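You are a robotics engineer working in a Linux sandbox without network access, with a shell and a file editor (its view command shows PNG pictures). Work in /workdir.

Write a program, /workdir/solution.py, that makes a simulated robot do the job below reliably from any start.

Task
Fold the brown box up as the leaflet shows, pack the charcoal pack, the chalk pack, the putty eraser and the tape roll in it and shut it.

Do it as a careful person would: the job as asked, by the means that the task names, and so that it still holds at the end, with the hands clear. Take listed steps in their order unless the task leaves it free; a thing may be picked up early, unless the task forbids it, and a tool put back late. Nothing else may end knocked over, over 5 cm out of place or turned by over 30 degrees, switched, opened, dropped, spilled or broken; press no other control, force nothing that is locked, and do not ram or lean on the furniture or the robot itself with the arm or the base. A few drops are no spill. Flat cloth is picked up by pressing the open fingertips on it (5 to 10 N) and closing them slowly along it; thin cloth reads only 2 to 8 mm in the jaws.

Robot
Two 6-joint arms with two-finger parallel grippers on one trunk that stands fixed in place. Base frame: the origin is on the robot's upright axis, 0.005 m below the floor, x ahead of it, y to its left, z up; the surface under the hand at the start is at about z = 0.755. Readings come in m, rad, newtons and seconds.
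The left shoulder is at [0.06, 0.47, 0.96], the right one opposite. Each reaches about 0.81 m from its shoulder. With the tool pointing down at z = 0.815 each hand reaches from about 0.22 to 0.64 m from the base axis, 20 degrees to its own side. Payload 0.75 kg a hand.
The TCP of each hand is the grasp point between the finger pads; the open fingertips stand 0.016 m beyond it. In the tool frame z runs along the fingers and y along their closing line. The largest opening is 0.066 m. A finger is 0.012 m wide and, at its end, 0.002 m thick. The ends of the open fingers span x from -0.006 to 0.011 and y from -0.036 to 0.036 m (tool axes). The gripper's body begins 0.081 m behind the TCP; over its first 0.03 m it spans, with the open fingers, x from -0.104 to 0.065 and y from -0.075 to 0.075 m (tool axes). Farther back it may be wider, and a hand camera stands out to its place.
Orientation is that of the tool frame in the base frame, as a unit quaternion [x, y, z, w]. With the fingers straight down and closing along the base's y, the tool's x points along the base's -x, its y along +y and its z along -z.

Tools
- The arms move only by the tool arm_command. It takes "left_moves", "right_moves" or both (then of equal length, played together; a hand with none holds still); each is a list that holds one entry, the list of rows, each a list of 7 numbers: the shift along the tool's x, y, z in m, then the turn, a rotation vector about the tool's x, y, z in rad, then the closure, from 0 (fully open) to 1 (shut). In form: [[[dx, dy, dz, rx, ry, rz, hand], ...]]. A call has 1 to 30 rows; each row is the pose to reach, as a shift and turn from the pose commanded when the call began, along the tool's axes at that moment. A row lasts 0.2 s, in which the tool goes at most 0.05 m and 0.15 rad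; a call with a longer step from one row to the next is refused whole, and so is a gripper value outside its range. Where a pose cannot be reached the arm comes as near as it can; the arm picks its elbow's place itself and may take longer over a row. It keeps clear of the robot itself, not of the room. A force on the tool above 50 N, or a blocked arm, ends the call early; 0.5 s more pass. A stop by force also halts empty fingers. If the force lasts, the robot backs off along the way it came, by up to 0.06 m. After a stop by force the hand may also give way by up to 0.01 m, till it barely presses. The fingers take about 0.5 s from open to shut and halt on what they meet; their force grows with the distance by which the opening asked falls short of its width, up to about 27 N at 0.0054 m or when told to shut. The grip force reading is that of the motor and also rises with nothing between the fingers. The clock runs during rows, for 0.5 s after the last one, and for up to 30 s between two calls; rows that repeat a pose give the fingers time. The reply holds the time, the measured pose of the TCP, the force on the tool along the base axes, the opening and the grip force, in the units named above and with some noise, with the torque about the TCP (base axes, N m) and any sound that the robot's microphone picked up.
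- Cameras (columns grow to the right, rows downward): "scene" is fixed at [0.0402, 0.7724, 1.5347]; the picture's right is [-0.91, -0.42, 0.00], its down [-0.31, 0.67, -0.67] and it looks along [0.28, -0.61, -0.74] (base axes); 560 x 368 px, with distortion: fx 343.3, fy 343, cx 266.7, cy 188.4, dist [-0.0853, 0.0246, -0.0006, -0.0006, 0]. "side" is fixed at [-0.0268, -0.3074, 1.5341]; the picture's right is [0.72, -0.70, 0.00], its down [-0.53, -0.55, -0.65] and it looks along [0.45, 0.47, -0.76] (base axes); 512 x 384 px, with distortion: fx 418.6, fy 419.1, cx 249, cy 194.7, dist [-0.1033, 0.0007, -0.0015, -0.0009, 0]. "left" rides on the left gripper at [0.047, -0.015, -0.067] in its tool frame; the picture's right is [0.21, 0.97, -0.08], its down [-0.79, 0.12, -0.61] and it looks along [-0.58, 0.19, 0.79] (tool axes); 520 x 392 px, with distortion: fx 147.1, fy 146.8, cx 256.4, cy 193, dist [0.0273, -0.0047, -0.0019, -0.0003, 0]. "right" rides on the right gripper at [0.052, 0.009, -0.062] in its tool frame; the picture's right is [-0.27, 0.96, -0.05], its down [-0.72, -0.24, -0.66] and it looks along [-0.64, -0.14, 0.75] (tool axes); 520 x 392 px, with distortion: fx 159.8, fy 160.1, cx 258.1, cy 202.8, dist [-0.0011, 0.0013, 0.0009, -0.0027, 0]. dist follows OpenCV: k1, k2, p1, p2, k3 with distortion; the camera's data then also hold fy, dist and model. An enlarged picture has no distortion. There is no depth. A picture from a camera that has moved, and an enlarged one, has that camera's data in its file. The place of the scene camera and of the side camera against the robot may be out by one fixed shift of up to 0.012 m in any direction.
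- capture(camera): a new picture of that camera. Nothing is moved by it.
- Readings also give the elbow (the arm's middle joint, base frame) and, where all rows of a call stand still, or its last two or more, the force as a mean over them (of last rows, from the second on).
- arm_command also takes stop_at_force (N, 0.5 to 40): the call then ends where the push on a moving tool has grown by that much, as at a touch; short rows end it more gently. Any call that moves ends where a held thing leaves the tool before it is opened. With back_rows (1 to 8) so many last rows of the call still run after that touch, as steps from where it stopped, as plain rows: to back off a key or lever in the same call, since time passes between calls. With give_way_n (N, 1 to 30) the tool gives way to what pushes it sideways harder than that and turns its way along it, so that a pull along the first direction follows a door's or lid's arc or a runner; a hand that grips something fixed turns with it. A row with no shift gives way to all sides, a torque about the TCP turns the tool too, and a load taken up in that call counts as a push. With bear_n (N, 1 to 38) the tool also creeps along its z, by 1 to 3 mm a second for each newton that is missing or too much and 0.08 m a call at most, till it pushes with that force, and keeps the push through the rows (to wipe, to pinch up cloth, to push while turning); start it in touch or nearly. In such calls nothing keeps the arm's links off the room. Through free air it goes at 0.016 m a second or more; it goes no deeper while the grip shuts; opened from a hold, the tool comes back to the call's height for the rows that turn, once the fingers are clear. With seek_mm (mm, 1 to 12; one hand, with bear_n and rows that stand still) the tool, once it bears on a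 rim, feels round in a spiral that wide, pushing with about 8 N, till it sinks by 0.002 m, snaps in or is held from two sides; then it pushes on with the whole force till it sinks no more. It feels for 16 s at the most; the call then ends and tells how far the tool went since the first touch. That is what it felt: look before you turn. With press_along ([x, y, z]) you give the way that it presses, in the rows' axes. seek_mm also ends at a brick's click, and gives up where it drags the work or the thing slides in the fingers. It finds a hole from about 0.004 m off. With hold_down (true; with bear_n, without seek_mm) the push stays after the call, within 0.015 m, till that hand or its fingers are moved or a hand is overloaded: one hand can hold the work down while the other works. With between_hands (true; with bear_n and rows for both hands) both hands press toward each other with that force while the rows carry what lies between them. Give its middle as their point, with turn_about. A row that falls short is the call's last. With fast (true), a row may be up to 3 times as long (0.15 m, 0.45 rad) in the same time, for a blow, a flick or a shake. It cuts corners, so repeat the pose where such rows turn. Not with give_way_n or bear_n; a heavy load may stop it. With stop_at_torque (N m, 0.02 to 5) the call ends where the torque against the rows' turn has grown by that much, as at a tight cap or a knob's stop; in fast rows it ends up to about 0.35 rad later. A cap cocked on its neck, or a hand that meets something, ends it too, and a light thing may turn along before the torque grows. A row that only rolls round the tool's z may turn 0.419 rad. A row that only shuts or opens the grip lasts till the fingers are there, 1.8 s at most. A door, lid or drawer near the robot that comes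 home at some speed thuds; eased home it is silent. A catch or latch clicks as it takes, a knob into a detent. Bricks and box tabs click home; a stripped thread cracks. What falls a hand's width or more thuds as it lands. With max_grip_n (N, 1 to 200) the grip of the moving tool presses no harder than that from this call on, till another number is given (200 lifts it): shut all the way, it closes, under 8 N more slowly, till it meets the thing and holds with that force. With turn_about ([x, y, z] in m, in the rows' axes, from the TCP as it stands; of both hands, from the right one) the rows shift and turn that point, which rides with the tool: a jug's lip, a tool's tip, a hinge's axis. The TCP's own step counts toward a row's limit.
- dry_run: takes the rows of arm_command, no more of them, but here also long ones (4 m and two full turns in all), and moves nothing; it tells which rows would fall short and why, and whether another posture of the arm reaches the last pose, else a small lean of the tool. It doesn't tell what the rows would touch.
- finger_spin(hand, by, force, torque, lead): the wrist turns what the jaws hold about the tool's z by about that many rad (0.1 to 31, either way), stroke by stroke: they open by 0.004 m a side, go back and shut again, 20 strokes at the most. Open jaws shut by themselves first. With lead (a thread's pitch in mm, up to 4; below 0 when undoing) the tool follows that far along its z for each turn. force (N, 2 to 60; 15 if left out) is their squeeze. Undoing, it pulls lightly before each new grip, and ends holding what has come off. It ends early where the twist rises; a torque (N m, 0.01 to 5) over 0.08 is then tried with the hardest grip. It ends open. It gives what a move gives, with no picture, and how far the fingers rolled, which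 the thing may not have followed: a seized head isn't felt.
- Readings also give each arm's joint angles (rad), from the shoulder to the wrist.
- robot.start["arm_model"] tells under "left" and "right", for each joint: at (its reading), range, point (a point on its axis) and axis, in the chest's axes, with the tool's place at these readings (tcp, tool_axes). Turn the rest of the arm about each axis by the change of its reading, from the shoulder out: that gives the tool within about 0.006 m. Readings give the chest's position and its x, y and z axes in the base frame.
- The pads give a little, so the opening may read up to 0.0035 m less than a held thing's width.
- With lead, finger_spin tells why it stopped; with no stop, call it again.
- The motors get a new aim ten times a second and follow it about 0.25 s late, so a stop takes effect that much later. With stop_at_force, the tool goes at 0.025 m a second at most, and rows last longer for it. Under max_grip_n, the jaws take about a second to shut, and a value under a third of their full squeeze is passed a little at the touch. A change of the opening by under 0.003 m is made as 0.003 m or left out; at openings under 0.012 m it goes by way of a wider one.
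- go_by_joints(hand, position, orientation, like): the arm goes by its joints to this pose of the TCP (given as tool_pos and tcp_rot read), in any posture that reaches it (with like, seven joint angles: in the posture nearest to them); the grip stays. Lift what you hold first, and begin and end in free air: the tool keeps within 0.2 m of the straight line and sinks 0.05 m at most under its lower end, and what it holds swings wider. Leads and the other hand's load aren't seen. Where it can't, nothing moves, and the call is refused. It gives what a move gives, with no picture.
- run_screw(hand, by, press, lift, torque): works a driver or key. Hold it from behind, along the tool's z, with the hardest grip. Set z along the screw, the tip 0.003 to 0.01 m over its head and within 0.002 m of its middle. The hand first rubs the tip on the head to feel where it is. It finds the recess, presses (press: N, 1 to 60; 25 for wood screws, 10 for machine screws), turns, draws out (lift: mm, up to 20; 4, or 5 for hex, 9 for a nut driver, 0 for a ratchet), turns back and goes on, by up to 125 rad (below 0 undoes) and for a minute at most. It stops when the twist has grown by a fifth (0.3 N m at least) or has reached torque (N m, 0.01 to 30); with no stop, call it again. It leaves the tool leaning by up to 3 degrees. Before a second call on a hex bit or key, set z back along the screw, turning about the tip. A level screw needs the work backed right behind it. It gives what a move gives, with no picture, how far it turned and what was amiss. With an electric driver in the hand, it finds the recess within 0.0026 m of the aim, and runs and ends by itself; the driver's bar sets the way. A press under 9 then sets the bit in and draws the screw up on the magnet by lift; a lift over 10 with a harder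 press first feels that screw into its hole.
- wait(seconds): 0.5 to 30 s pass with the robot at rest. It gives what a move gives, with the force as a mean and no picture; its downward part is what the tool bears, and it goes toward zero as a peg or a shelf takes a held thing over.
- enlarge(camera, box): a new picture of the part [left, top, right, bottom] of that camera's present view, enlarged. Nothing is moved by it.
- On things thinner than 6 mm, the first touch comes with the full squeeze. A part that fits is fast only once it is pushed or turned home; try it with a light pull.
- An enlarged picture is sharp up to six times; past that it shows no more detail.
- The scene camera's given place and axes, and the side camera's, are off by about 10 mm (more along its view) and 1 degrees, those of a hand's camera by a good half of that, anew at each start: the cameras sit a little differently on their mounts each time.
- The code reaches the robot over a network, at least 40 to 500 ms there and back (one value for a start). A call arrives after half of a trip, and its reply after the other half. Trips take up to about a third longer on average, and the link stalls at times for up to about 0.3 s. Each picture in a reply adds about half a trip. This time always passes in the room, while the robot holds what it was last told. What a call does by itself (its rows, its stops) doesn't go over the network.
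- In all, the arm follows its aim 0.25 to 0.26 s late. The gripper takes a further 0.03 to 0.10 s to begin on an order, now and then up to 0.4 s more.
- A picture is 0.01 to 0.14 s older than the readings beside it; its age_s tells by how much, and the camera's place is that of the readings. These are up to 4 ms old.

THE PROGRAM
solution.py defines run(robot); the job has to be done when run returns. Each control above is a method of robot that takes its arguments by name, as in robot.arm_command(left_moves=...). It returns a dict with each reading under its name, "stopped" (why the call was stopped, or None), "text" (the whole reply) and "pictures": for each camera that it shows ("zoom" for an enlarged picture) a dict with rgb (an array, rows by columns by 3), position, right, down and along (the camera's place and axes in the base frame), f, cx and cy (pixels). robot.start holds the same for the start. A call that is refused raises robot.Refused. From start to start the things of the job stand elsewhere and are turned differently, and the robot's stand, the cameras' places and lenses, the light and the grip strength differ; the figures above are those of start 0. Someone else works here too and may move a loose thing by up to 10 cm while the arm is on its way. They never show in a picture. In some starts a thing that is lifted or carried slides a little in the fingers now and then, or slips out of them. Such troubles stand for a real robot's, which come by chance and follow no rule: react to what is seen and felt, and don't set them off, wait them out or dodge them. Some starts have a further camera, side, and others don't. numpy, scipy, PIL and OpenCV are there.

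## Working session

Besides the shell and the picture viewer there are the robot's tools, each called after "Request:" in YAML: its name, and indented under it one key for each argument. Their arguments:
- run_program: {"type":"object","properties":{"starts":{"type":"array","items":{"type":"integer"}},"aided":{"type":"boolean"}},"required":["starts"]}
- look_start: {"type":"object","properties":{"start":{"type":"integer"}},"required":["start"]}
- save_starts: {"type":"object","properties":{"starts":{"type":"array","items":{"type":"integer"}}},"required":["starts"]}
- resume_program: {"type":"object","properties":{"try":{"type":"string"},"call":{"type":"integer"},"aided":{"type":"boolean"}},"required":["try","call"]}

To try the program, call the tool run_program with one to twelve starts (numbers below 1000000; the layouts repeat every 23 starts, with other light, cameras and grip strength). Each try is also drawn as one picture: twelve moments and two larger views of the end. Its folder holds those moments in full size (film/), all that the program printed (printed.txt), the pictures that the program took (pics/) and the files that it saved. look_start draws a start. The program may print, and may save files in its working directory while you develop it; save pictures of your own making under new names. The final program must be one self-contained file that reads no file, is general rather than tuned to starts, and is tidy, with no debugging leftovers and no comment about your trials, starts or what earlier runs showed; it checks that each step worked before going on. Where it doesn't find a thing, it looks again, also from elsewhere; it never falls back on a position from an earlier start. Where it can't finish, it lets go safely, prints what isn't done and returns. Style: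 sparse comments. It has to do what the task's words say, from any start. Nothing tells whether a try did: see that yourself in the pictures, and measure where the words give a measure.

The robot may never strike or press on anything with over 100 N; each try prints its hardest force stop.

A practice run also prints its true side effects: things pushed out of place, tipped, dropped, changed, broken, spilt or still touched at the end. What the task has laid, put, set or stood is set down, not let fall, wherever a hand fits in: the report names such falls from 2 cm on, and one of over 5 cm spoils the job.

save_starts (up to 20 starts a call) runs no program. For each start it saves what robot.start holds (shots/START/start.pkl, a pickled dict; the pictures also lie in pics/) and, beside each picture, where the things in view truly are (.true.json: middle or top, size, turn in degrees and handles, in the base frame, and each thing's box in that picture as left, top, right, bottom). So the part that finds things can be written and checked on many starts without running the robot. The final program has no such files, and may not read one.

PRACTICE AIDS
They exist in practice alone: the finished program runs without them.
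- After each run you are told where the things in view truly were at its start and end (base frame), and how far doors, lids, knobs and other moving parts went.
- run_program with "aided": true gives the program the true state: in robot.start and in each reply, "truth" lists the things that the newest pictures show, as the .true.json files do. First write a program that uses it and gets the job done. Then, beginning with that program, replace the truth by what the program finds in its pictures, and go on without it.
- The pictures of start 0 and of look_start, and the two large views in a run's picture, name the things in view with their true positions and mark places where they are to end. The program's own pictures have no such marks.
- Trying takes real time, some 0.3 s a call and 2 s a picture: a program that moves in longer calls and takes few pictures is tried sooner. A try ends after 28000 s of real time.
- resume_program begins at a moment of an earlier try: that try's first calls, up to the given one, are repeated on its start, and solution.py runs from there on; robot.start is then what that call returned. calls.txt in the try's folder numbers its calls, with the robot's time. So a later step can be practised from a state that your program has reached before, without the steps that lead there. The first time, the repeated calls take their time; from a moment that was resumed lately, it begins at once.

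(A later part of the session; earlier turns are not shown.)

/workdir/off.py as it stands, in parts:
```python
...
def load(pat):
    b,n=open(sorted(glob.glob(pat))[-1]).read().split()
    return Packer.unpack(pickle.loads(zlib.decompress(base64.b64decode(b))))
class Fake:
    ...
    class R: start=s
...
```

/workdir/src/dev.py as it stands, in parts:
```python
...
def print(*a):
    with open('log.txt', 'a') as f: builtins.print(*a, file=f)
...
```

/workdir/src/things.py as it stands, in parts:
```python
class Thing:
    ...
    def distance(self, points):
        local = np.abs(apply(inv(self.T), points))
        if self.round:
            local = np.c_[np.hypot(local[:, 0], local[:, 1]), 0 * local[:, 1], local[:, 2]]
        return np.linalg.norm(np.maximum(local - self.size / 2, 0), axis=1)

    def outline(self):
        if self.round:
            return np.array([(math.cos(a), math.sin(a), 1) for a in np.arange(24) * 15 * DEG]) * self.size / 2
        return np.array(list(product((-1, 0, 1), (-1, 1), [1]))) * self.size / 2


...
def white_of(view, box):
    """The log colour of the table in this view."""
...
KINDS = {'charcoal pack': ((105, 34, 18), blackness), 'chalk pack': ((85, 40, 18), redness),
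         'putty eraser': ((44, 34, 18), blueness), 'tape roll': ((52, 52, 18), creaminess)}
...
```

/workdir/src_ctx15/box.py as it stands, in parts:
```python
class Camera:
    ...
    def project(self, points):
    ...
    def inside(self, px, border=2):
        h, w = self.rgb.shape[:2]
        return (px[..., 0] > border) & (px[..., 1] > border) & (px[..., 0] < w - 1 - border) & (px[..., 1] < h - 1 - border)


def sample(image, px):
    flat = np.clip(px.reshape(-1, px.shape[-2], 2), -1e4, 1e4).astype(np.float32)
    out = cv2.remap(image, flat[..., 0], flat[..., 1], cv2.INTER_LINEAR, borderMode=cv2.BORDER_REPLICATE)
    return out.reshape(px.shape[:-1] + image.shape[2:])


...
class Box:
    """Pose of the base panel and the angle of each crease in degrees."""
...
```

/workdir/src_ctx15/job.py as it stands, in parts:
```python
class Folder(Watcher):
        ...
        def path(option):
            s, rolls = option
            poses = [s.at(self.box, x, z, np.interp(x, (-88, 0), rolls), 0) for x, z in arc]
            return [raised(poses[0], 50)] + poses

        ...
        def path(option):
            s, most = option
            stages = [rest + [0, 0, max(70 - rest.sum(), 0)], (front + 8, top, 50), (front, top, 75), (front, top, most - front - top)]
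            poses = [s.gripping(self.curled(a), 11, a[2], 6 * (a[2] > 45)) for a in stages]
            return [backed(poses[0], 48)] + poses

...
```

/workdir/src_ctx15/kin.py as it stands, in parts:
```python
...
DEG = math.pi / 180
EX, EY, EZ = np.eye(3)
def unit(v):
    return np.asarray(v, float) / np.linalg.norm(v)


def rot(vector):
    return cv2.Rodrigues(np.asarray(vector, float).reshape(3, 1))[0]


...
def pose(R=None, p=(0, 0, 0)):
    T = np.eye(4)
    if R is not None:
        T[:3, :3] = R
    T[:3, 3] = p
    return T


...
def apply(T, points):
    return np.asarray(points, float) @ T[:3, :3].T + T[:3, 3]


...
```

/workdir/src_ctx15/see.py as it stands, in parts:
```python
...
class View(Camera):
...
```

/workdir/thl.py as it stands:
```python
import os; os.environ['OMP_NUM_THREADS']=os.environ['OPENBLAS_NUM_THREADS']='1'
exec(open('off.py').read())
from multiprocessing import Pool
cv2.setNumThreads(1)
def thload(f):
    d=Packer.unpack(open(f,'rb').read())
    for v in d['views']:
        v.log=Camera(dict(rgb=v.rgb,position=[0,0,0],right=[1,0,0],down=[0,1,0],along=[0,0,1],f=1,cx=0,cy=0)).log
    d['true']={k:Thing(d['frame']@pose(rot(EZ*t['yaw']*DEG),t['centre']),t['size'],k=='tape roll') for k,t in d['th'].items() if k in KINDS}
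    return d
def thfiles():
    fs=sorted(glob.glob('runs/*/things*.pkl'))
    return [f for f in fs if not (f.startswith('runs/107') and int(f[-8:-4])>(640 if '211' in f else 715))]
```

```bash
cd /workdir && for s in 226 229 230; do echo $s $(grep -E "capture|enlarge" runs/108_start$s/calls.txt | tail -14 | awk '{printf "%s%s ", $1, substr($4,1,1)}'); done; cat src/main.py; grep -n "def shut" -B2 -A45 src/job.py | head -120
```

```text
226 760c 762c 763e 764e 766c 768c 769e 770e 773c 775c 778c 780c 782c 784c
229 688c 690c 691e 692e 695c 697c 700c 702c 703e 704e 714c 716c 717e 718e
230 763c 765c 766e 767e 769c 771c 772e 773e 776c 778c 781c 783c 785c 787c


LOOSE_SIDES = {('side', -1): (80, 7), ('side', 1): (80, 7)}
SHIFTS = ((0, 0), (0, 0.05), (0.02, -0.05), (-0.01, 0.08), (0, -0.11), (0.03, 0.06))  # of the box, in turn, while a step is out of reach
CURLED_ANYHOW = {'front': (range(33, 91, 7), 3), 'top': ((6, 22, 42, 82), 6), 'inner': (75, 13)}


class Job(Closer):
    def steps(self):
        """Each step of the leaflet: its name, how it is done, and the creases that it leaves in doubt if it fails."""
        yield 'finding the box', self.survey, None
        first = -1 if self.at(-114, 112)[0] > 0.315 else 1
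        for name in (('side', first), ('side', -first)):
            yield 'raising the sides', partial(self.raise_side, name), {name: (40, 25)}
        for name in (('front ear', -1), ('front ear', 1)):
            yield 'turning the front ears in', partial(self.turn_ear, name), LOOSE_SIDES | {name: (55, 30)}
        yield 'raising the front wall', self.raise_front, LOOSE_SIDES | {'front': (30, 20), 'top': (5, 5)}
        yield 'folding the inner wall over', self.crease_inner, {'front': (range(33, 62, 7), 3), 'top': ((4, 14), 4), 'inner': (35, 15)}
        yield 'locking the front wall', self.lock_front, CURLED_ANYHOW | LOOSE_SIDES
        for name in (('back ear', -1), ('back ear', 1)):
            yield 'turning the back ears in', partial(self.turn_ear, name), {name: (55, 30)}
        yield 'raising the back wall', self.raise_back, {'back': (20, 14)}
        yield 'pressing the tabs home', self.secure_front, {}
        for step, name in product((self.start_wing, self.fold_wing), (('wing', -1), ('wing', 1))):
            yield 'folding the lid wings in', partial(step, name), {'back': (28, 6), name: (50, 25)}
        yield 'folding the flap in', self.fold_flap, {'back': (28, 6), 'flap': (35, 25)}
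        for count in range(1, len(KINDS) + 1):
            yield 'packing the things', partial(self.pack, count), {}
        yield 'shutting the lid', self.shut, None

    def set_down(self, arm):
        while arm.opening > 10 * MM and arm.error()[2] > -6 * MM and apply(arm.goal, arm.load)[:, 2].min() > self.table:
            self.rise(arm, -6)
        self.rig.move(arm, [arm.goal], min(1.2 * arm.opening, FULL_GAP), rest=3)
        arm.load = np.zeros((0, 3))

    def free_hand(self, arm):
        """Lets go and draws back slowly, as the fingers may be caught."""
        arm.relax()
        gap = min(arm.opening + (16 if len(arm.load) else 40) * MM, FULL_GAP) if arm.opening > 1 * MM else 0
        with suppress(Trouble):
            if len(arm.load):
                self.set_down(arm)
            self.open_upward(arm, gap)
        for back in (45, 20, 0, 0):
            arm.relax()
            try:
                return self.rig.move(arm, [raised(arm.goal, 8), backed(raised(arm.goal, 60 - back), back)], gap, step=3 * MM)
            except Stopped:
                gap *= 0.8
            except OutOfReach:
                pass

    def stand_back(self):
        for arm in (self.right, self.left):
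            arm.relax()
            if arm.tool[2, 3] < self.table + 0.28:
                self.free_hand(arm)
        self.park(self.right)
        self.park(self.left)

    def persist(self, step, doubts, tries=7):
        cramped, shifts = False, iter(SHIFTS)
        for attempt in range(tries):
            try:
                if attempt:
                    self.stand_back()
                if attempt and doubts is not None:
                    self.look(doubts)
                if cramped and min(self.box.angles['side', side] for side in (-1, 1)) > 60:
                    self.bring_to(np.add(self.wish, next(shifts)), 0)
                return step()
            except (Trouble, self.rig.robot.Refused) as trouble:
                cramped = isinstance(trouble, OutOfReach)
                if attempt == tries - 1:
                    raise


def run(robot):
    job, task = Job(robot), 'starting'
    try:
        job.wake()
        for task, step, doubts in job.steps():
            job.persist(step, doubts)
    except (Trouble, robot.Refused) as trouble:
        print(f'Not done: {task} and the steps after it ({trouble}).')
    with suppress(Trouble, robot.Refused):
        job.stand_back()
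```

```bash
cd /workdir && cat src/ORDER | tr '\n' ' '; cat src/shut.py 2>/dev/null || grep -ln "def shut" src/*.py; sed -n 700,722p runs/108_start229/calls.txt | tr '\n' ';'; python3 t16.py 108_start229 714 716 717 718 && cp v/m.png v/m1.png;  python3 t16.py 108_start226 769 770 773 775 && cp v/m.png v/m2.png; python3 t16.py 108_start230 769 771 772 773 776 778 && cp v/m.png v/m3.png
```

```text
kin box arm see things plan watch job pack shut main 

class Closer(Loader):
    def ajar(self, opening, flap=None):
        """The box with its lid this many degrees short of shut."""
        return self.box.bent({'back': min(180 - opening, 90), 'lid': max(90 - opening, 0), 'flap': flap or self.box.angles['flap']})

    def on_lid(self, s, opening, off=0):
        place = self.ajar(opening).point('lid', 0, np.interp(opening, (40, 110), (255, 300)), -1.5 - off)
        x, _, z = apply(inv(self.box.crease('back')), place) / MM
        return s.at(self.box, x, z, np.interp(opening, (25, 90, 155), (-25, -38, -62)), 0)

    def on_flap(self, s, roll, opening, flap, off=0):
        """The lower fingertip lies on the flap, the upper one covers the lid."""
        reach = np.interp(opening, (8, 13), (22, 25))
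        x, _, z = apply(inv(self.box.crease('front')), self.ajar(opening, flap).point('flap', 0, 324 + reach, -1.5 - off)) / MM
        gap = (reach * math.sin(flap * DEG) + np.interp(flap, (75, 90), (4, 2))) / math.sin((opening - roll) * DEG)
        return s.at(self.box, x, z, roll, gap, -1), gap * MM

    def tuck_flap(self):
        """The left hand brings the lid over and backs the box up, while the right one bends the flap in behind the front wall."""
        rig, left, right = self.rig, self.left, self.right
        first, rest = 180 - self.box.angles['back'] - self.box.angles['lid'], self.box.angles['flap']

        def pushing(s):
            return [backed(self.on_lid(s, first, 22), 35), self.on_lid(s, first, 22)] + [self.on_lid(s, a) for a in (*np.linspace(first, 40, 10), 20)]

        def catching(grip):
            return [self.on_flap(*grip, *stage)[0] for stage in ((24, rest, 20), (23, rest, 6), (19, rest + 3))]

        def backing(option):
            s, roll = option
            return [s.at(self.box, x, z, roll, 0) for x, z in ((-22, 75), (-22, 36), (-2.5, 36), (120, 85), (120, 64), (120, 48))]

        poses = pushing(self.steady(self.ridge_holds((0, -30)), stances('back', [0]), pushing, Box(self.box.T)))
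        self.travel(left, poses[0], 0)
        rig.move(left, poses[1:-1])
        rig.move(right, [raised(right.goal, 12), backed(raised(right.goal, 12), 60)], step=5 * MM)
        rig.move(left, poses[-1:], step=5 * MM)
        self.box = self.ajar(20)
        options = [(cost - roll / 12, (s, roll)) for cost, s in stances('front', (0, -20), (0, 10, -10)) for roll in range(-20, -61, -5)]
        grip = self.choose(right, options, catching, 35 * MM)
        poses = catching(grip)
        self.travel(right, poses[0], self.on_flap(*grip, 19, rest)[1])
        rig.move(right, poses[1:2])
        rig.settle(right)
        rig.move(right, poses[2:], step=3 * MM)
        self.rise(left, 40)
        options = [(cost + abs(roll + 40) / 60, (s, roll)) for cost, s in stances('back', [grip[0].along]) for roll in (-30, -40, -50)]
        behind = backing(self.choose(left, options, backing, 0))
        self.travel(left, behind[0], 0)
        rig.move(left, behind[1:2])
        rig.settle(left)
        rig.move(left, behind[2:3], step=3 * MM)
        self.box = self.box.bent({'back': 48, 'lid': 45})  # where the lid springs to if it gets away
        for opening, flap in [*zip(np.linspace(19, 16, 8), np.linspace(rest + 6, 106, 8)), (15, 107), (13.5, 107), (12, 106), (10, 104), (8, 102)]:
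            push = self.way(0, 3.5 * min((flap - rest) / (100 - rest), 1))
            rig.steer({right: (*self.on_flap(*grip, opening, flap), push), left: (behind[2], 0, -push)})
            if (right.command - right.read - left.command + left.read)[:3, 3] @ self.way(0, 1) > 30 * MM:
                raise Trouble('the flap does not go in')
        rig.move(right, [right.goal])
        rig.move(left, behind[1::-1] + behind[3:4], step=7 * MM)
        rig.move(left, behind[4:5], step=3 * MM)
        rig.move(right, [pose(None, self.way(0, v, w) * MM) @ right.goal for v, w in ((-8, 3), (-30, 20))], step=3 * MM)
        rig.move(left, behind[5:], step=3 * MM, push=-4 * EZ)
        self.box = self.ajar(3, 90)
        self.withdraw(right)
        self.dwell(10)
        self.withdraw(left)

    def press_lid(self):
        arm, spot = self.left, self.at(0, -62, 46.5)
        T = self.choose(arm, [(abs(turn) / 900, self.leaning(arm, spot, turn)) for turn in (0, 90, -90)], lambda T: [raised(T, 70), T], 0)
        self.approach(arm, T, 0, 70, 40)
        for force in (2, 4, 6, 9, 12, 16):
            if arm.error()[2] > -1 * MM:
                break
            self.rig.move(arm, [T], push=-force * EZ, rest=1)
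        self.dwell(5)
        self.box = self.ajar(0, 88)
        self.withdraw(arm)

    def shut(self):
        tucked = False
        for _ in range(7):
            self.look({'back': (range(8, 91, 8), 3), 'lid': (45, 20), 'flap': (60, 25)}, ['base'])
            opening = 180 - self.box.angles['back'] - self.box.angles['lid']
            if tucked and opening < 6:
                return
            tucked = opening < 10
            if tucked:
                self.press_lid()
            elif self.box.angles['flap'] < 50 or opening > 168:
                self.fold_flap()
            else:
                self.tuck_flap()
        raise Trouble('the lid does not stay shut')
700 1580.0 s capture;701 1583.9 s arm_command;702 1584.0 s capture;703 1584.2 s enlarge;704 1584.3 s enlarge;705 1592.7 s arm_command;706 1594.3 s arm_command;707 1595.3 s arm_command;708 1596.4 s arm_command;709 1599.8 s arm_command;710 1605.4 s wait;711 1607.2 s arm_command;712 1611.3 s arm_command;713 1616.3 s arm_command;714 1616.5 s capture;715 1620.3 s arm_command;716 1620.5 s capture;717 1620.6 s enlarge;718 1620.8 s enlarge;719 1627.5 s arm_command;720 1628.7 s arm_command;721 1630.0 s arm_command;722 1634.0 s arm_command;
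```

View /workdir/v/m1.png

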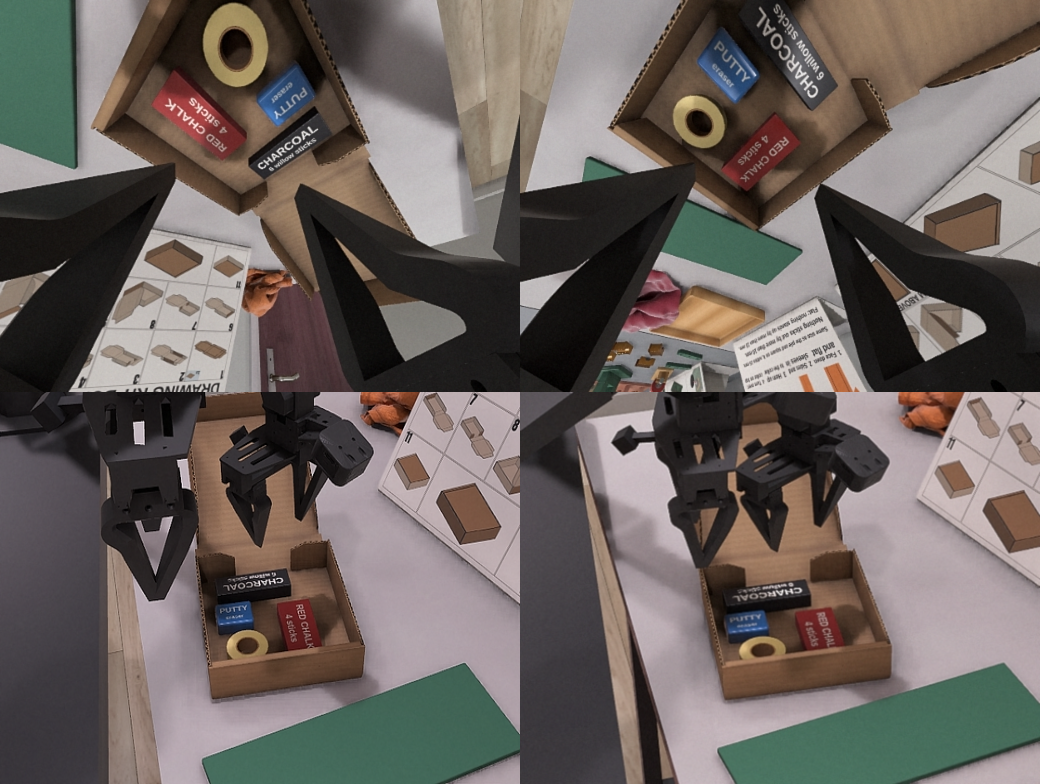

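View /workdir/v/m2.png

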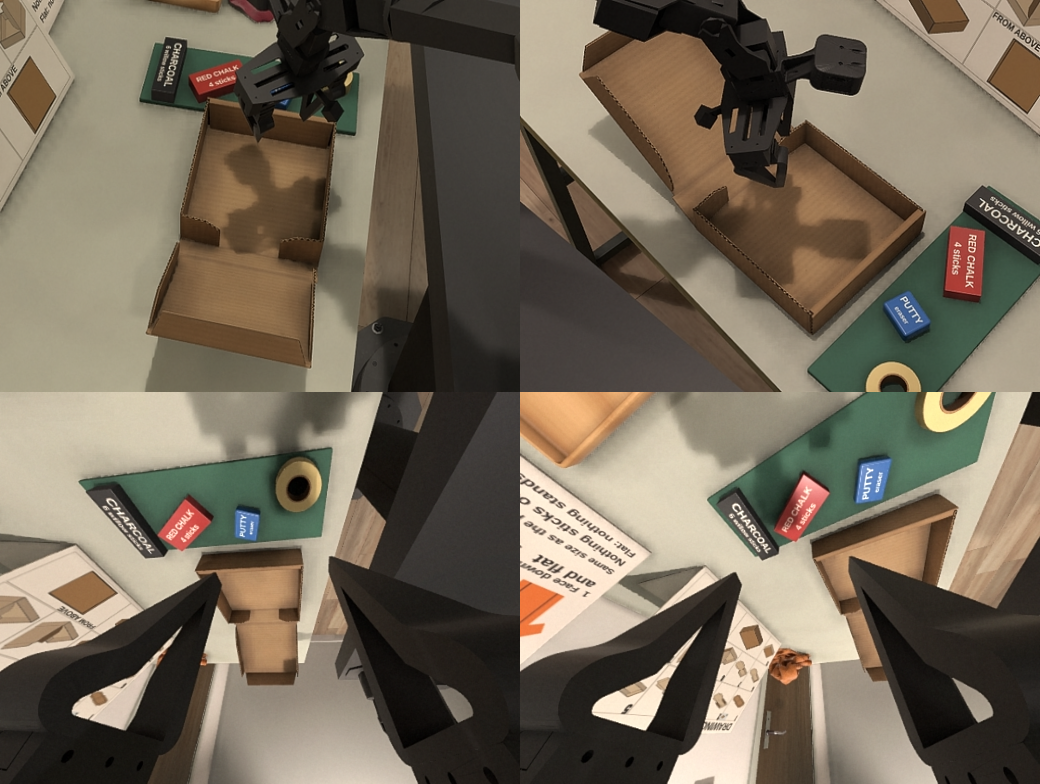

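View /workdir/v/m3.png

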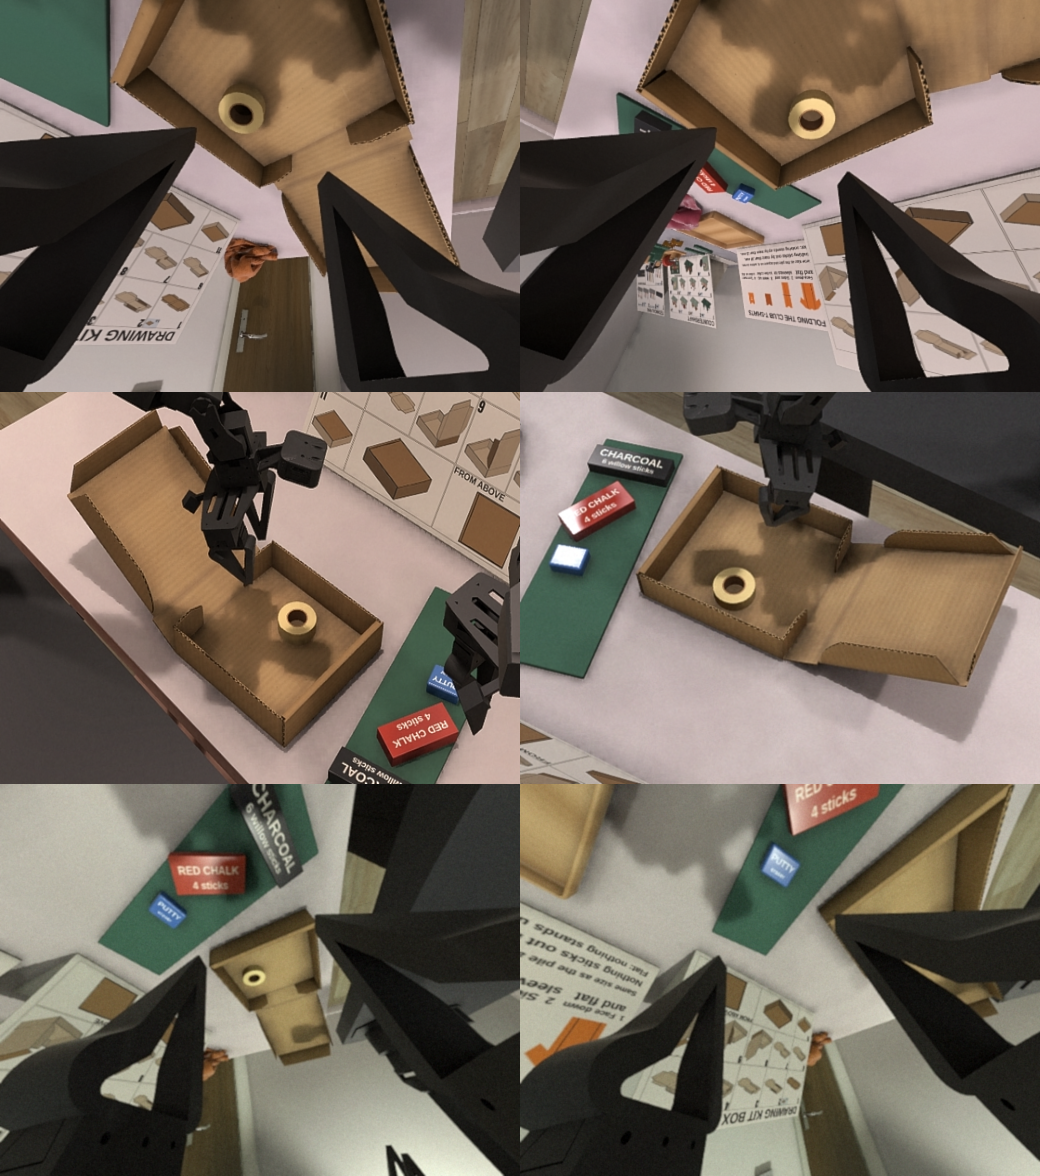

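Request:
save_starts:
  starts: [211,222,226,230,229,1001,1002,1003,1004,1005,1006,1007,1008,1009,1010,1011,1012,1013,1014,1015]

```text
shots/211: start.pkl, pics/000_scene.true.json, pics/000_right.true.json, pics/000_left.true.json, pics/000_side.true.json
shots/222: start.pkl, pics/000_scene.true.json, pics/000_right.true.json, pics/000_left.true.json, pics/000_side.true.json
shots/226: start.pkl, pics/000_scene.true.json, pics/000_right.true.json, pics/000_left.true.json, pics/000_side.true.json
shots/230: start.pkl, pics/000_scene.true.json, pics/000_right.true.json, pics/000_left.true.json, pics/000_side.true.json
shots/229: start.pkl, pics/000_scene.true.json, pics/000_right.true.json, pics/000_left.true.json, pics/000_side.true.json
shots/1001: start.pkl, pics/000_scene.true.json, pics/000_right.true.json, pics/000_left.true.json, pics/000_side.true.json
shots/1002: start.pkl, pics/000_scene.true.json, pics/000_right.true.json, pics/000_left.true.json, pics/000_side.true.json
shots/1003: start.pkl, pics/000_scene.true.json, pics/000_right.true.json, pics/000_left.true.json, pics/000_side.true.json
shots/1004: start.pkl, pics/000_scene.true.json, pics/000_right.true.json, pics/000_left.true.json, pics/000_side.true.json
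shots/1005: start.pkl, pics/000_scene.true.json, pics/000_right.true.json, pics/000_left.true.json, pics/000_side.true.json
shots/1006: start.pkl, pics/000_scene.true.json, pics/000_right.true.json, pics/000_left.true.json, pics/000_side.true.json
shots/1007: start.pkl, pics/000_scene.true.json, pics/000_right.true.json, pics/000_left.true.json, pics/000_side.true.json
shots/1008: start.pkl, pics/000_scene.true.json, pics/000_right.true.json, pics/000_left.true.json, pics/000_side.true.json
shots/1009: start.pkl, pics/000_scene.true.json, pics/000_right.true.json, pics/000_left.true.json, pics/000_side.true.json
shots/1010: start.pkl, pics/000_scene.true.json, pics/000_right.true.json, pics/000_left.true.json, pics/000_side.true.json
shots/1011: start.pkl, pics/000_scene.true.json, pics/000_right.true.json, pics/000_left.true.json, pics/000_side.true.json
shots/1012: start.pkl, pics/000_scene.true.json, pics/000_right.true.json, pics/000_left.true.json, pics/000_side.true.json
shots/1013: start.pkl, pics/000_scene.true.json, pics/000_right.true.json, pics/000_left.true.json, pics/000_side.true.json
shots/1014: start.pkl, pics/000_scene.true.json, pics/000_right.true.json, pics/000_left.true.json, pics/000_side.true.json
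shots/1015: start.pkl, pics/000_scene.true.json, pics/000_right.true.json, pics/000_left.true.json, pics/000_side.true.json
```

```bash
cd /workdir; ls shots/226/pics; sed -n 1,13p src/see.py; grep -n "class Camera" -A28 src/*.py | cut -d- -f3- | head -40; grep -n "^def search" -B12 -A26 src/see.py | cut -d- -f2-
```

```text
000_left.json
000_left.png
000_left.true.json
000_right.json
000_right.png
000_right.true.json
000_scene.json
000_scene.png
000_scene.true.json
000_side.json
000_side.png
000_side.true.json


TOUCH_SPREAD = 0.5 * MM


def pick(edges, which):
    return Edges(*(a[which] for a in edges))


def shifted(T, x):
    return pose(rot(x[3:]) @ T[:3, :3], T[:3, 3] + x[:3])


src/box.py:3:class Camera:
    def __init__(self, picture):
        self.rgb = np.ascontiguousarray(picture['rgb'], np.uint8)
        u, _, vt = np.linalg.svd(np.c_[picture['right'], picture['down'], picture['along']])
        self.T = pose(u @ vt, picture['position'])
        self.focal = np.array([picture['f'], picture.get('fy', picture['f'])], float)
        self.centre = np.array([picture['cx'], picture['cy']], float)
        self.dist = np.array(picture.get('dist', np.zeros(5)), float)
        r = np.linspace(0, 2.5, 251)
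        slope = np.gradient(r * (1 + self.dist[0] * r ** 2 + self.dist[1] * r ** 4 + self.dist[4] * r ** 6), r)
        self.limit = r[np.argmax(np.r_[slope[:-1] < 0.55, True])] ** 2
        self.log = np.log(cv2.GaussianBlur(self.rgb.astype(np.float32), (0, 0), 0.8) + 25)

    def project(self, points):
        d = (np.asarray(points, float) - self.T[:3, 3]) @ self.T[:3, :3]
        depth = np.maximum(d[..., 2], 1e-4)
        x, y = d[..., 0] / depth, d[..., 1] / depth
        k1, k2, p1, p2, k3 = self.dist
        r2 = x * x + y * y
        c = np.minimum(r2, self.limit)
        gain = 1 + c * (k1 + c * (k2 + c * k3)) + np.minimum(r2 - c, 1)
        fade = c / np.maximum(r2, 1e-12)
        return np.stack([x * gain + fade * (2 * p1 * x * y + p2 * (r2 + 2 * x * x)),
                         y * gain + fade * (p1 * (r2 + 2 * y * y) + 2 * p2 * x * y)], -1) * self.focal + self.centre

    def edge(self, points, across, along):
        px = self.project(points)
        normal = units(self.project(points + 1e-4 * along) - px)[:, ::-1] * [1, -1]
        return px, normal * np.sign(np.sum(normal * (self.project(points + 1e-4 * across) - px), 1))[:, None]
            return edges
        g, ok = self.responses(edges, reach)
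        ok[:, [0, -1]] = False
        ok[:, 1:-1] &= (g[:, 1:-1] >= g[:, :-2]) & (g[:, 1:-1] > g[:, 2:])
        score = ok * np.minimum(g, 0.15) * np.exp(-0.5 * (np.arange(-reach, reach + 1) / reach) ** 2)
        i = np.flatnonzero(ok.any(1))
        j = score[i].argmax(1)
        a, b, c = g[i, j - 1], g[i, j], g[i, j + 1]
        shift = j - reach + 0.5 * (a - c) / np.minimum(a - 2 * b + c, -1e-6)
        return pick(edges, i)._replace(px=edges.px[i] + shift[:, None] * edges.normal[i])


63:def search(view, box, span, turn, step):
    """Tries shifts and turns of the box for the strongest card-to-table contrast along its outline."""
    _, _, P, across, _, backed = box.rims(view.T[:3, 3], slice(None, None, 6))
    centre = box.T[:3, 3]
    P, across = P[~backed] - centre, across[~backed] * max(0.7 * step, 3 * MM)
    xs, ys = (np.arange(-round(s / step), round(s / step) + 1) * step for s in span)
    shifts = np.stack(np.meshgrid(xs, ys, [0.0]), -1).reshape(-1, 1, 3)
    warmth, best = view.log[..., 0] - view.log[..., 2], (-1.0, box)
    for yaw in np.arange(-round(turn / step / 4), round(turn / step / 4) + 1) * step * 4:
        px = view.project(np.vstack([P - across, P + across]) @ rot(EZ * yaw).T + centre + shifts)
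        inner, outer = np.split(np.where(view.inside(px), sample(warmth, px), np.nan), 2, 1)
        score = np.nan_to_num(np.clip((inner - outer) / 0.15, -1, 1)).mean(1)
        if score.max() > best[0]:
            best = score.max(), Box(shifted(box.T, np.r_[shifts[score.argmax(), 0], 0, 0, yaw]), box.angles)
    return best


def adjust(views, matches, shape, unknowns, reach, touches=(), rounds=3):
    """Gauss-Newton on matched edge points. unknowns: (array, spread) pairs on which shape() and the views' places depend."""
    sigma = np.concatenate([s for _, s in unknowns])
    starts = np.cumsum([0] + [len(s) for _, s in unknowns])

    def twists(place, arrays):
        base, out = np.linalg.inv(place()), np.zeros(place().shape[:-2] + (6, len(sigma)))
        for (x, _), first in zip(unknowns, starts):
            for k in range(len(x) if any(x is a for a in arrays) else 0):
                x[k] += 1e-6
```

Request:
save_starts:
  starts: [1016,1017,1018,1019,1020,1021,1022,1023,1024,1025,1026,1027,1028,1029,1030,1031,1032,1033,1034,1035]

```text
shots/1016: start.pkl, pics/000_scene.true.json, pics/000_right.true.json, pics/000_left.true.json, pics/000_side.true.json
shots/1017: start.pkl, pics/000_scene.true.json, pics/000_right.true.json, pics/000_left.true.json, pics/000_side.true.json
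shots/1018: start.pkl, pics/000_scene.true.json, pics/000_right.true.json, pics/000_left.true.json, pics/000_side.true.json
shots/1019: start.pkl, pics/000_scene.true.json, pics/000_right.true.json, pics/000_left.true.json, pics/000_side.true.json
shots/1020: start.pkl, pics/000_scene.true.json, pics/000_right.true.json, pics/000_left.true.json, pics/000_side.true.json
shots/1021: start.pkl, pics/000_scene.true.json, pics/000_right.true.json, pics/000_left.true.json, pics/000_side.true.json
shots/1022: start.pkl, pics/000_scene.true.json, pics/000_right.true.json, pics/000_left.true.json, pics/000_side.true.json
shots/1023: start.pkl, pics/000_scene.true.json, pics/000_right.true.json, pics/000_left.true.json, pics/000_side.true.json
shots/1024: start.pkl, pics/000_scene.true.json, pics/000_right.true.json, pics/000_left.true.json, pics/000_side.true.json
shots/1025: start.pkl, pics/000_scene.true.json, pics/000_right.true.json, pics/000_left.true.json, pics/000_side.true.json
shots/1026: start.pkl, pics/000_scene.true.json, pics/000_right.true.json, pics/000_left.true.json, pics/000_side.true.json
shots/1027: start.pkl, pics/000_scene.true.json, pics/000_right.true.json, pics/000_left.true.json, pics/000_side.true.json
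shots/1028: start.pkl, pics/000_scene.true.json, pics/000_right.true.json, pics/000_left.true.json, pics/000_side.true.json
shots/1029: start.pkl, pics/000_scene.true.json, pics/000_right.true.json, pics/000_left.true.json, pics/000_side.true.json
shots/1030: start.pkl, pics/000_scene.true.json, pics/000_right.true.json, pics/000_left.true.json, pics/000_side.true.json
shots/1031: start.pkl, pics/000_scene.true.json, pics/000_right.true.json, pics/000_left.true.json, pics/000_side.true.json
shots/1032: start.pkl, pics/000_scene.true.json, pics/000_right.true.json, pics/000_left.true.json, pics/000_side.true.json
shots/1033: start.pkl, pics/000_scene.true.json, pics/000_right.true.json, pics/000_left.true.json, pics/000_side.true.json
shots/1034: start.pkl, pics/000_scene.true.json, pics/000_right.true.json, pics/000_left.true.json, pics/000_side.true.json
shots/1035: start.pkl, pics/000_scene.true.json, pics/000_right.true.json, pics/000_left.true.json, pics/000_side.true.json
```

Request:
save_starts:
  starts: [1036,1037,1038,1039,1040,1041,1042,1043,1044,1045,1046,1047,1048,1049,1050,1051,1052,1053,1054,1055]

```text
shots/1036: start.pkl, pics/000_scene.true.json, pics/000_right.true.json, pics/000_left.true.json, pics/000_side.true.json
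shots/1037: start.pkl, pics/000_scene.true.json, pics/000_right.true.json, pics/000_left.true.json, pics/000_side.true.json
shots/1038: start.pkl, pics/000_scene.true.json, pics/000_right.true.json, pics/000_left.true.json, pics/000_side.true.json
shots/1039: start.pkl, pics/000_scene.true.json, pics/000_right.true.json, pics/000_left.true.json, pics/000_side.true.json
shots/1040: start.pkl, pics/000_scene.true.json, pics/000_right.true.json, pics/000_left.true.json, pics/000_side.true.json
shots/1041: start.pkl, pics/000_scene.true.json, pics/000_right.true.json, pics/000_left.true.json, pics/000_side.true.json
shots/1042: start.pkl, pics/000_scene.true.json, pics/000_right.true.json, pics/000_left.true.json, pics/000_side.true.json
shots/1043: start.pkl, pics/000_scene.true.json, pics/000_right.true.json, pics/000_left.true.json, pics/000_side.true.json
shots/1044: start.pkl, pics/000_scene.true.json, pics/000_right.true.json, pics/000_left.true.json, pics/000_side.true.json
shots/1045: start.pkl, pics/000_scene.true.json, pics/000_right.true.json, pics/000_left.true.json, pics/000_side.true.json
shots/1046: start.pkl, pics/000_scene.true.json, pics/000_right.true.json, pics/000_left.true.json, pics/000_side.true.json
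shots/1047: start.pkl, pics/000_scene.true.json, pics/000_right.true.json, pics/000_left.true.json, pics/000_side.true.json
shots/1048: start.pkl, pics/000_scene.true.json, pics/000_right.true.json, pics/000_left.true.json, pics/000_side.true.json
shots/1049: start.pkl, pics/000_scene.true.json, pics/000_right.true.json, pics/000_left.true.json, pics/000_side.true.json
shots/1050: start.pkl, pics/000_scene.true.json, pics/000_right.true.json, pics/000_left.true.json, pics/000_side.true.json
shots/1051: start.pkl, pics/000_scene.true.json, pics/000_right.true.json, pics/000_left.true.json, pics/000_side.true.json
shots/1052: start.pkl, pics/000_scene.true.json, pics/000_right.true.json, pics/000_left.true.json, pics/000_side.true.json
shots/1053: start.pkl, pics/000_scene.true.json, pics/000_right.true.json, pics/000_left.true.json, pics/000_side.true.json
shots/1054: start.pkl, pics/000_scene.true.json, pics/000_right.true.json, pics/000_left.true.json, pics/000_side.true.json
shots/1055: start.pkl, pics/000_scene.true.json, pics/000_right.true.json, pics/000_left.true.json, pics/000_side.true.json
```

```bash
cd /workdir; python3 - <<'E'
import json
d=json.load(open('shots/226/pics/000_right.true.json'))
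print(d.keys())
for t in d['things'][:3]: print(t)
E
```

```text
dict_keys(['time_s', 'things'])
{'name': 'brown box', 'centre': [0.449, 0.172, 0.742], 'size': [0.183, 0.193, 0.003], 'yaw': 3.0, 'tilt': 0, 'foot_top_z': [0.741, 0.744], 'box': [400, 38, 557, 178]}
{'name': 'charcoal pack', 'centre': [0.544, -0.11, 0.759], 'size': [0.107, 0.035, 0.019], 'yaw': 86.0, 'tilt': 0, 'foot_top_z': [0.749, 0.768], 'box': [288, 183, 334, 201]}
{'name': 'brown box inside', 'top': [0.449, 0.174, 0.744], 'size': [0.156, 0.156], 'yaw': 3.0}
```

```bash
cd /workdir && cat > t33.py <<'E'
# colour statistics from shots
exec(open('thl.py').read())
def shot_views(n):
    th={}; per={}
    for cam in ('scene','side','left','right'):
        f=f'shots/{n}/pics/000_{cam}.true.json'
        if os.path.exists(f):
            per[cam]={t['name']:t for t in json.load(open(f))['things']}; th.update(per[cam])
    s=pickle.load(open(f'shots/{n}/start.pkl','rb')); b=th['brown box']; box=Box(pose(rot(EZ*b['yaw']*DEG),b['centre']))
    T={k:Thing(pose(rot(EZ*t['yaw']*DEG),t['centre']),t['size'],k=='tape roll') for k,t in th.items() if k in KINDS or k=='narrow green board'}
    return s,per,box,T,th
def one(n):
    s,per,box,T,th=shot_views(n); out={}
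    for cam in per:
        v=View(s['pictures'][cam],np.zeros(6)); w=white_of(v,box); eye=v.T[:3,3]; offs=[]
        for k in KINDS:
            if k not in per[cam] or 'box' not in per[cam][k]: continue
            t=T[k]; C=v.project(apply(t.T,np.vstack([t.outline(),-t.outline()]))); bb=np.array(per[cam][k]['box'],float)
            if not v.inside(C).all() or np.abs((C.max(0)-C.min(0))-(bb[2:]-bb[:2])).max()>4 or unit(eye-t.T[:3,3])[2]<0.5: continue
            off=(bb[2:]+bb[:2])/2-(C.max(0)+C.min(0))/2-0.5; offs.append(off)
            P=apply(t.T,t.outline()*[.72,.72,1])
            L=sample(v.log,(v.project(P)+off)[None])[0]-w
            out.setdefault(k,[]).append(np.median(L,0))
        if offs and 'narrow green board' in T:
            t=T['narrow green board']; P=apply(t.T,np.array([(x,y,1) for x in np.linspace(-.8,.8,9) for y in np.linspace(-.9,.9,9)])*t.size/2)
            P=P[np.min([T[k].distance(P) for k in KINDS if k in T],0)>0.02]; px=v.project(P)+np.mean(offs,0); px=px[v.inside(px)]
            if len(px)>4: out.setdefault('board',[]).append(np.median(sample(v.log,px[None])[0]-w,0))
        px=v.project(apply(box.T,np.array([(x,y,0) for x in np.linspace(-.07,.07,5) for y in np.linspace(-.1,.28,9)]))); px=px[v.inside(px)]
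        if len(px)>20 and cam in('scene','side'): out.setdefault('card',[]).append(np.median(sample(v.log,px[None])[0]-w,0))
        if 'red drape' in per[cam] and cam in('scene','side'):
            px=v.project(np.array(th['red drape']['centre'])+np.array([(x,y,0) for x in(-.02,0,.02) for y in (-.02,0,.02)]))
            if v.inside(px).all(): out.setdefault('drape',[]).append(np.median(sample(v.log,px[None])[0]-w,0))
    return n,out
if __name__=='__main__':
    with Pool(2) as p: R=dict(p.map(one,sorted(int(x) for x in os.listdir('shots'))))
    pickle.dump(R,open('/tmp/cols.pkl','wb'))
    gate={'chalk pack':lambda c:c[0]-c[1]>.15,'putty eraser':lambda c:c[2]-c[0]>.1,'tape roll':lambda c:c[0]-c[2]>.12 and c[1]>-.6,'board':lambda c:c[1]-c[0]>.08,'card':lambda c:c[0]-c[2]>.12,'drape':lambda c:c[0]-c[1]>.12,'charcoal pack':lambda c:c[1]<-.3}
    for k in gate:
        A=[];N=[]
        for n,o in R.items():
            c=[x for x in o.get(k,[]) if gate[k](x)]
            if c: c=np.array(c); A.append(np.median(np.c_[c[:,0]-c[:,1],c[:,1]-c[:,2],c[:,1]],0)); N.append(n)
        A=np.array(A)
        print(k,len(A))
        for i,nm in enumerate(('rg','gb','g')): print('   ',nm,np.percentile(A[:,i],(0,3,10,50,90,97,100)).round(2),'sd %.3f'%A[:,i].std(),'lo',[N[j] for j in np.argsort(A[:,i])[:3]],'hi',[N[j] for j in np.argsort(-A[:,i])[:3]])
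E
python3 t33.py
```

```text
chalk pack 100
    rg [0.3  0.39 0.44 0.55 0.66 0.7  0.72] sd 0.087 lo [1001, 1049, 17] hi [23, 1041, 229]
    gb [-0.03  0.02  0.04  0.13  0.22  0.28  0.37] sd 0.072 lo [226, 1012, 1047] hi [1018, 27, 1030]
    g [-0.93 -0.87 -0.8  -0.67 -0.52 -0.42 -0.28] sd 0.124 lo [1052, 1022, 1007] hi [17, 1001, 1043]
putty eraser 100
    rg [-0.46 -0.41 -0.37 -0.31 -0.26 -0.22 -0.15] sd 0.049 lo [229, 36, 38] hi [1037, 230, 1014]
    gb [-0.46 -0.41 -0.39 -0.31 -0.26 -0.22 -0.17] sd 0.054 lo [222, 1041, 1003] hi [230, 1037, 1055]
    g [-0.66 -0.64 -0.57 -0.4  -0.29 -0.2  -0.11] sd 0.115 lo [27, 1007, 1052] hi [230, 17, 1050]
tape roll 100
    rg [-0.06 -0.02  0.    0.04  0.06  0.07  0.12] sd 0.028 lo [1014, 1006, 1009] hi [1051, 211, 1040]
    gb [0.14 0.15 0.18 0.23 0.28 0.31 0.33] sd 0.040 lo [1029, 40, 1055] hi [1051, 229, 1038]
    g [-0.48 -0.35 -0.2   0.01  0.13  0.18  0.21] sd 0.144 lo [1038, 32, 1046] hi [17, 1036, 1028]
board 71
    rg [-0.4  -0.39 -0.37 -0.34 -0.3  -0.25 -0.24] sd 0.032 lo [5, 1, 23] hi [1051, 1008, 1047]
    gb [0.02 0.03 0.05 0.08 0.11 0.13 0.17] sd 0.028 lo [222, 19, 1042] hi [1051, 229, 1050]
    g [-0.87 -0.83 -0.71 -0.6  -0.46 -0.42 -0.33] sd 0.105 lo [1040, 1046, 1051] hi [1043, 1044, 1028]
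card 100
    rg [0.06 0.09 0.11 0.12 0.14 0.16 0.18] sd 0.017 lo [6, 1002, 1015] hi [3, 1017, 1022]
    gb [0.13 0.14 0.16 0.19 0.22 0.24 0.31] sd 0.028 lo [0, 1012, 1002] hi [1051, 230, 1005]
    g [-0.59 -0.42 -0.39 -0.28 -0.18 -0.14 -0.09] sd 0.087 lo [29, 1011, 8] hi [19, 1, 24]
drape 53
    rg [0.2  0.21 0.28 0.4  0.51 0.58 0.63] sd 0.095 lo [39, 26, 1025] hi [1001, 1032, 1028]
    gb [-0.19 -0.16 -0.14 -0.07 -0.02  0.01  0.06] sd 0.048 lo [1028, 1048, 226] hi [1051, 1034, 29]
    g [-1.55 -1.44 -1.32 -1.05 -0.92 -0.88 -0.7 ] sd 0.164 lo [34, 26, 36] hi [1025, 1002, 30]
charcoal pack 98
    rg [-0.13 -0.1  -0.08 -0.03 -0.01  0.    0.04] sd 0.029 lo [1048, 13, 1001] hi [3, 1054, 1022]
    gb [-0.08 -0.05 -0.03 -0.01  0.01  0.03  0.07] sd 0.022 lo [34, 222, 11] hi [1051, 3, 1034]
    g [-1.08 -1.04 -0.92 -0.74 -0.6  -0.53 -0.44] sd 0.127 lo [1054, 10, 1009] hi [1044, 17, 1048]
```

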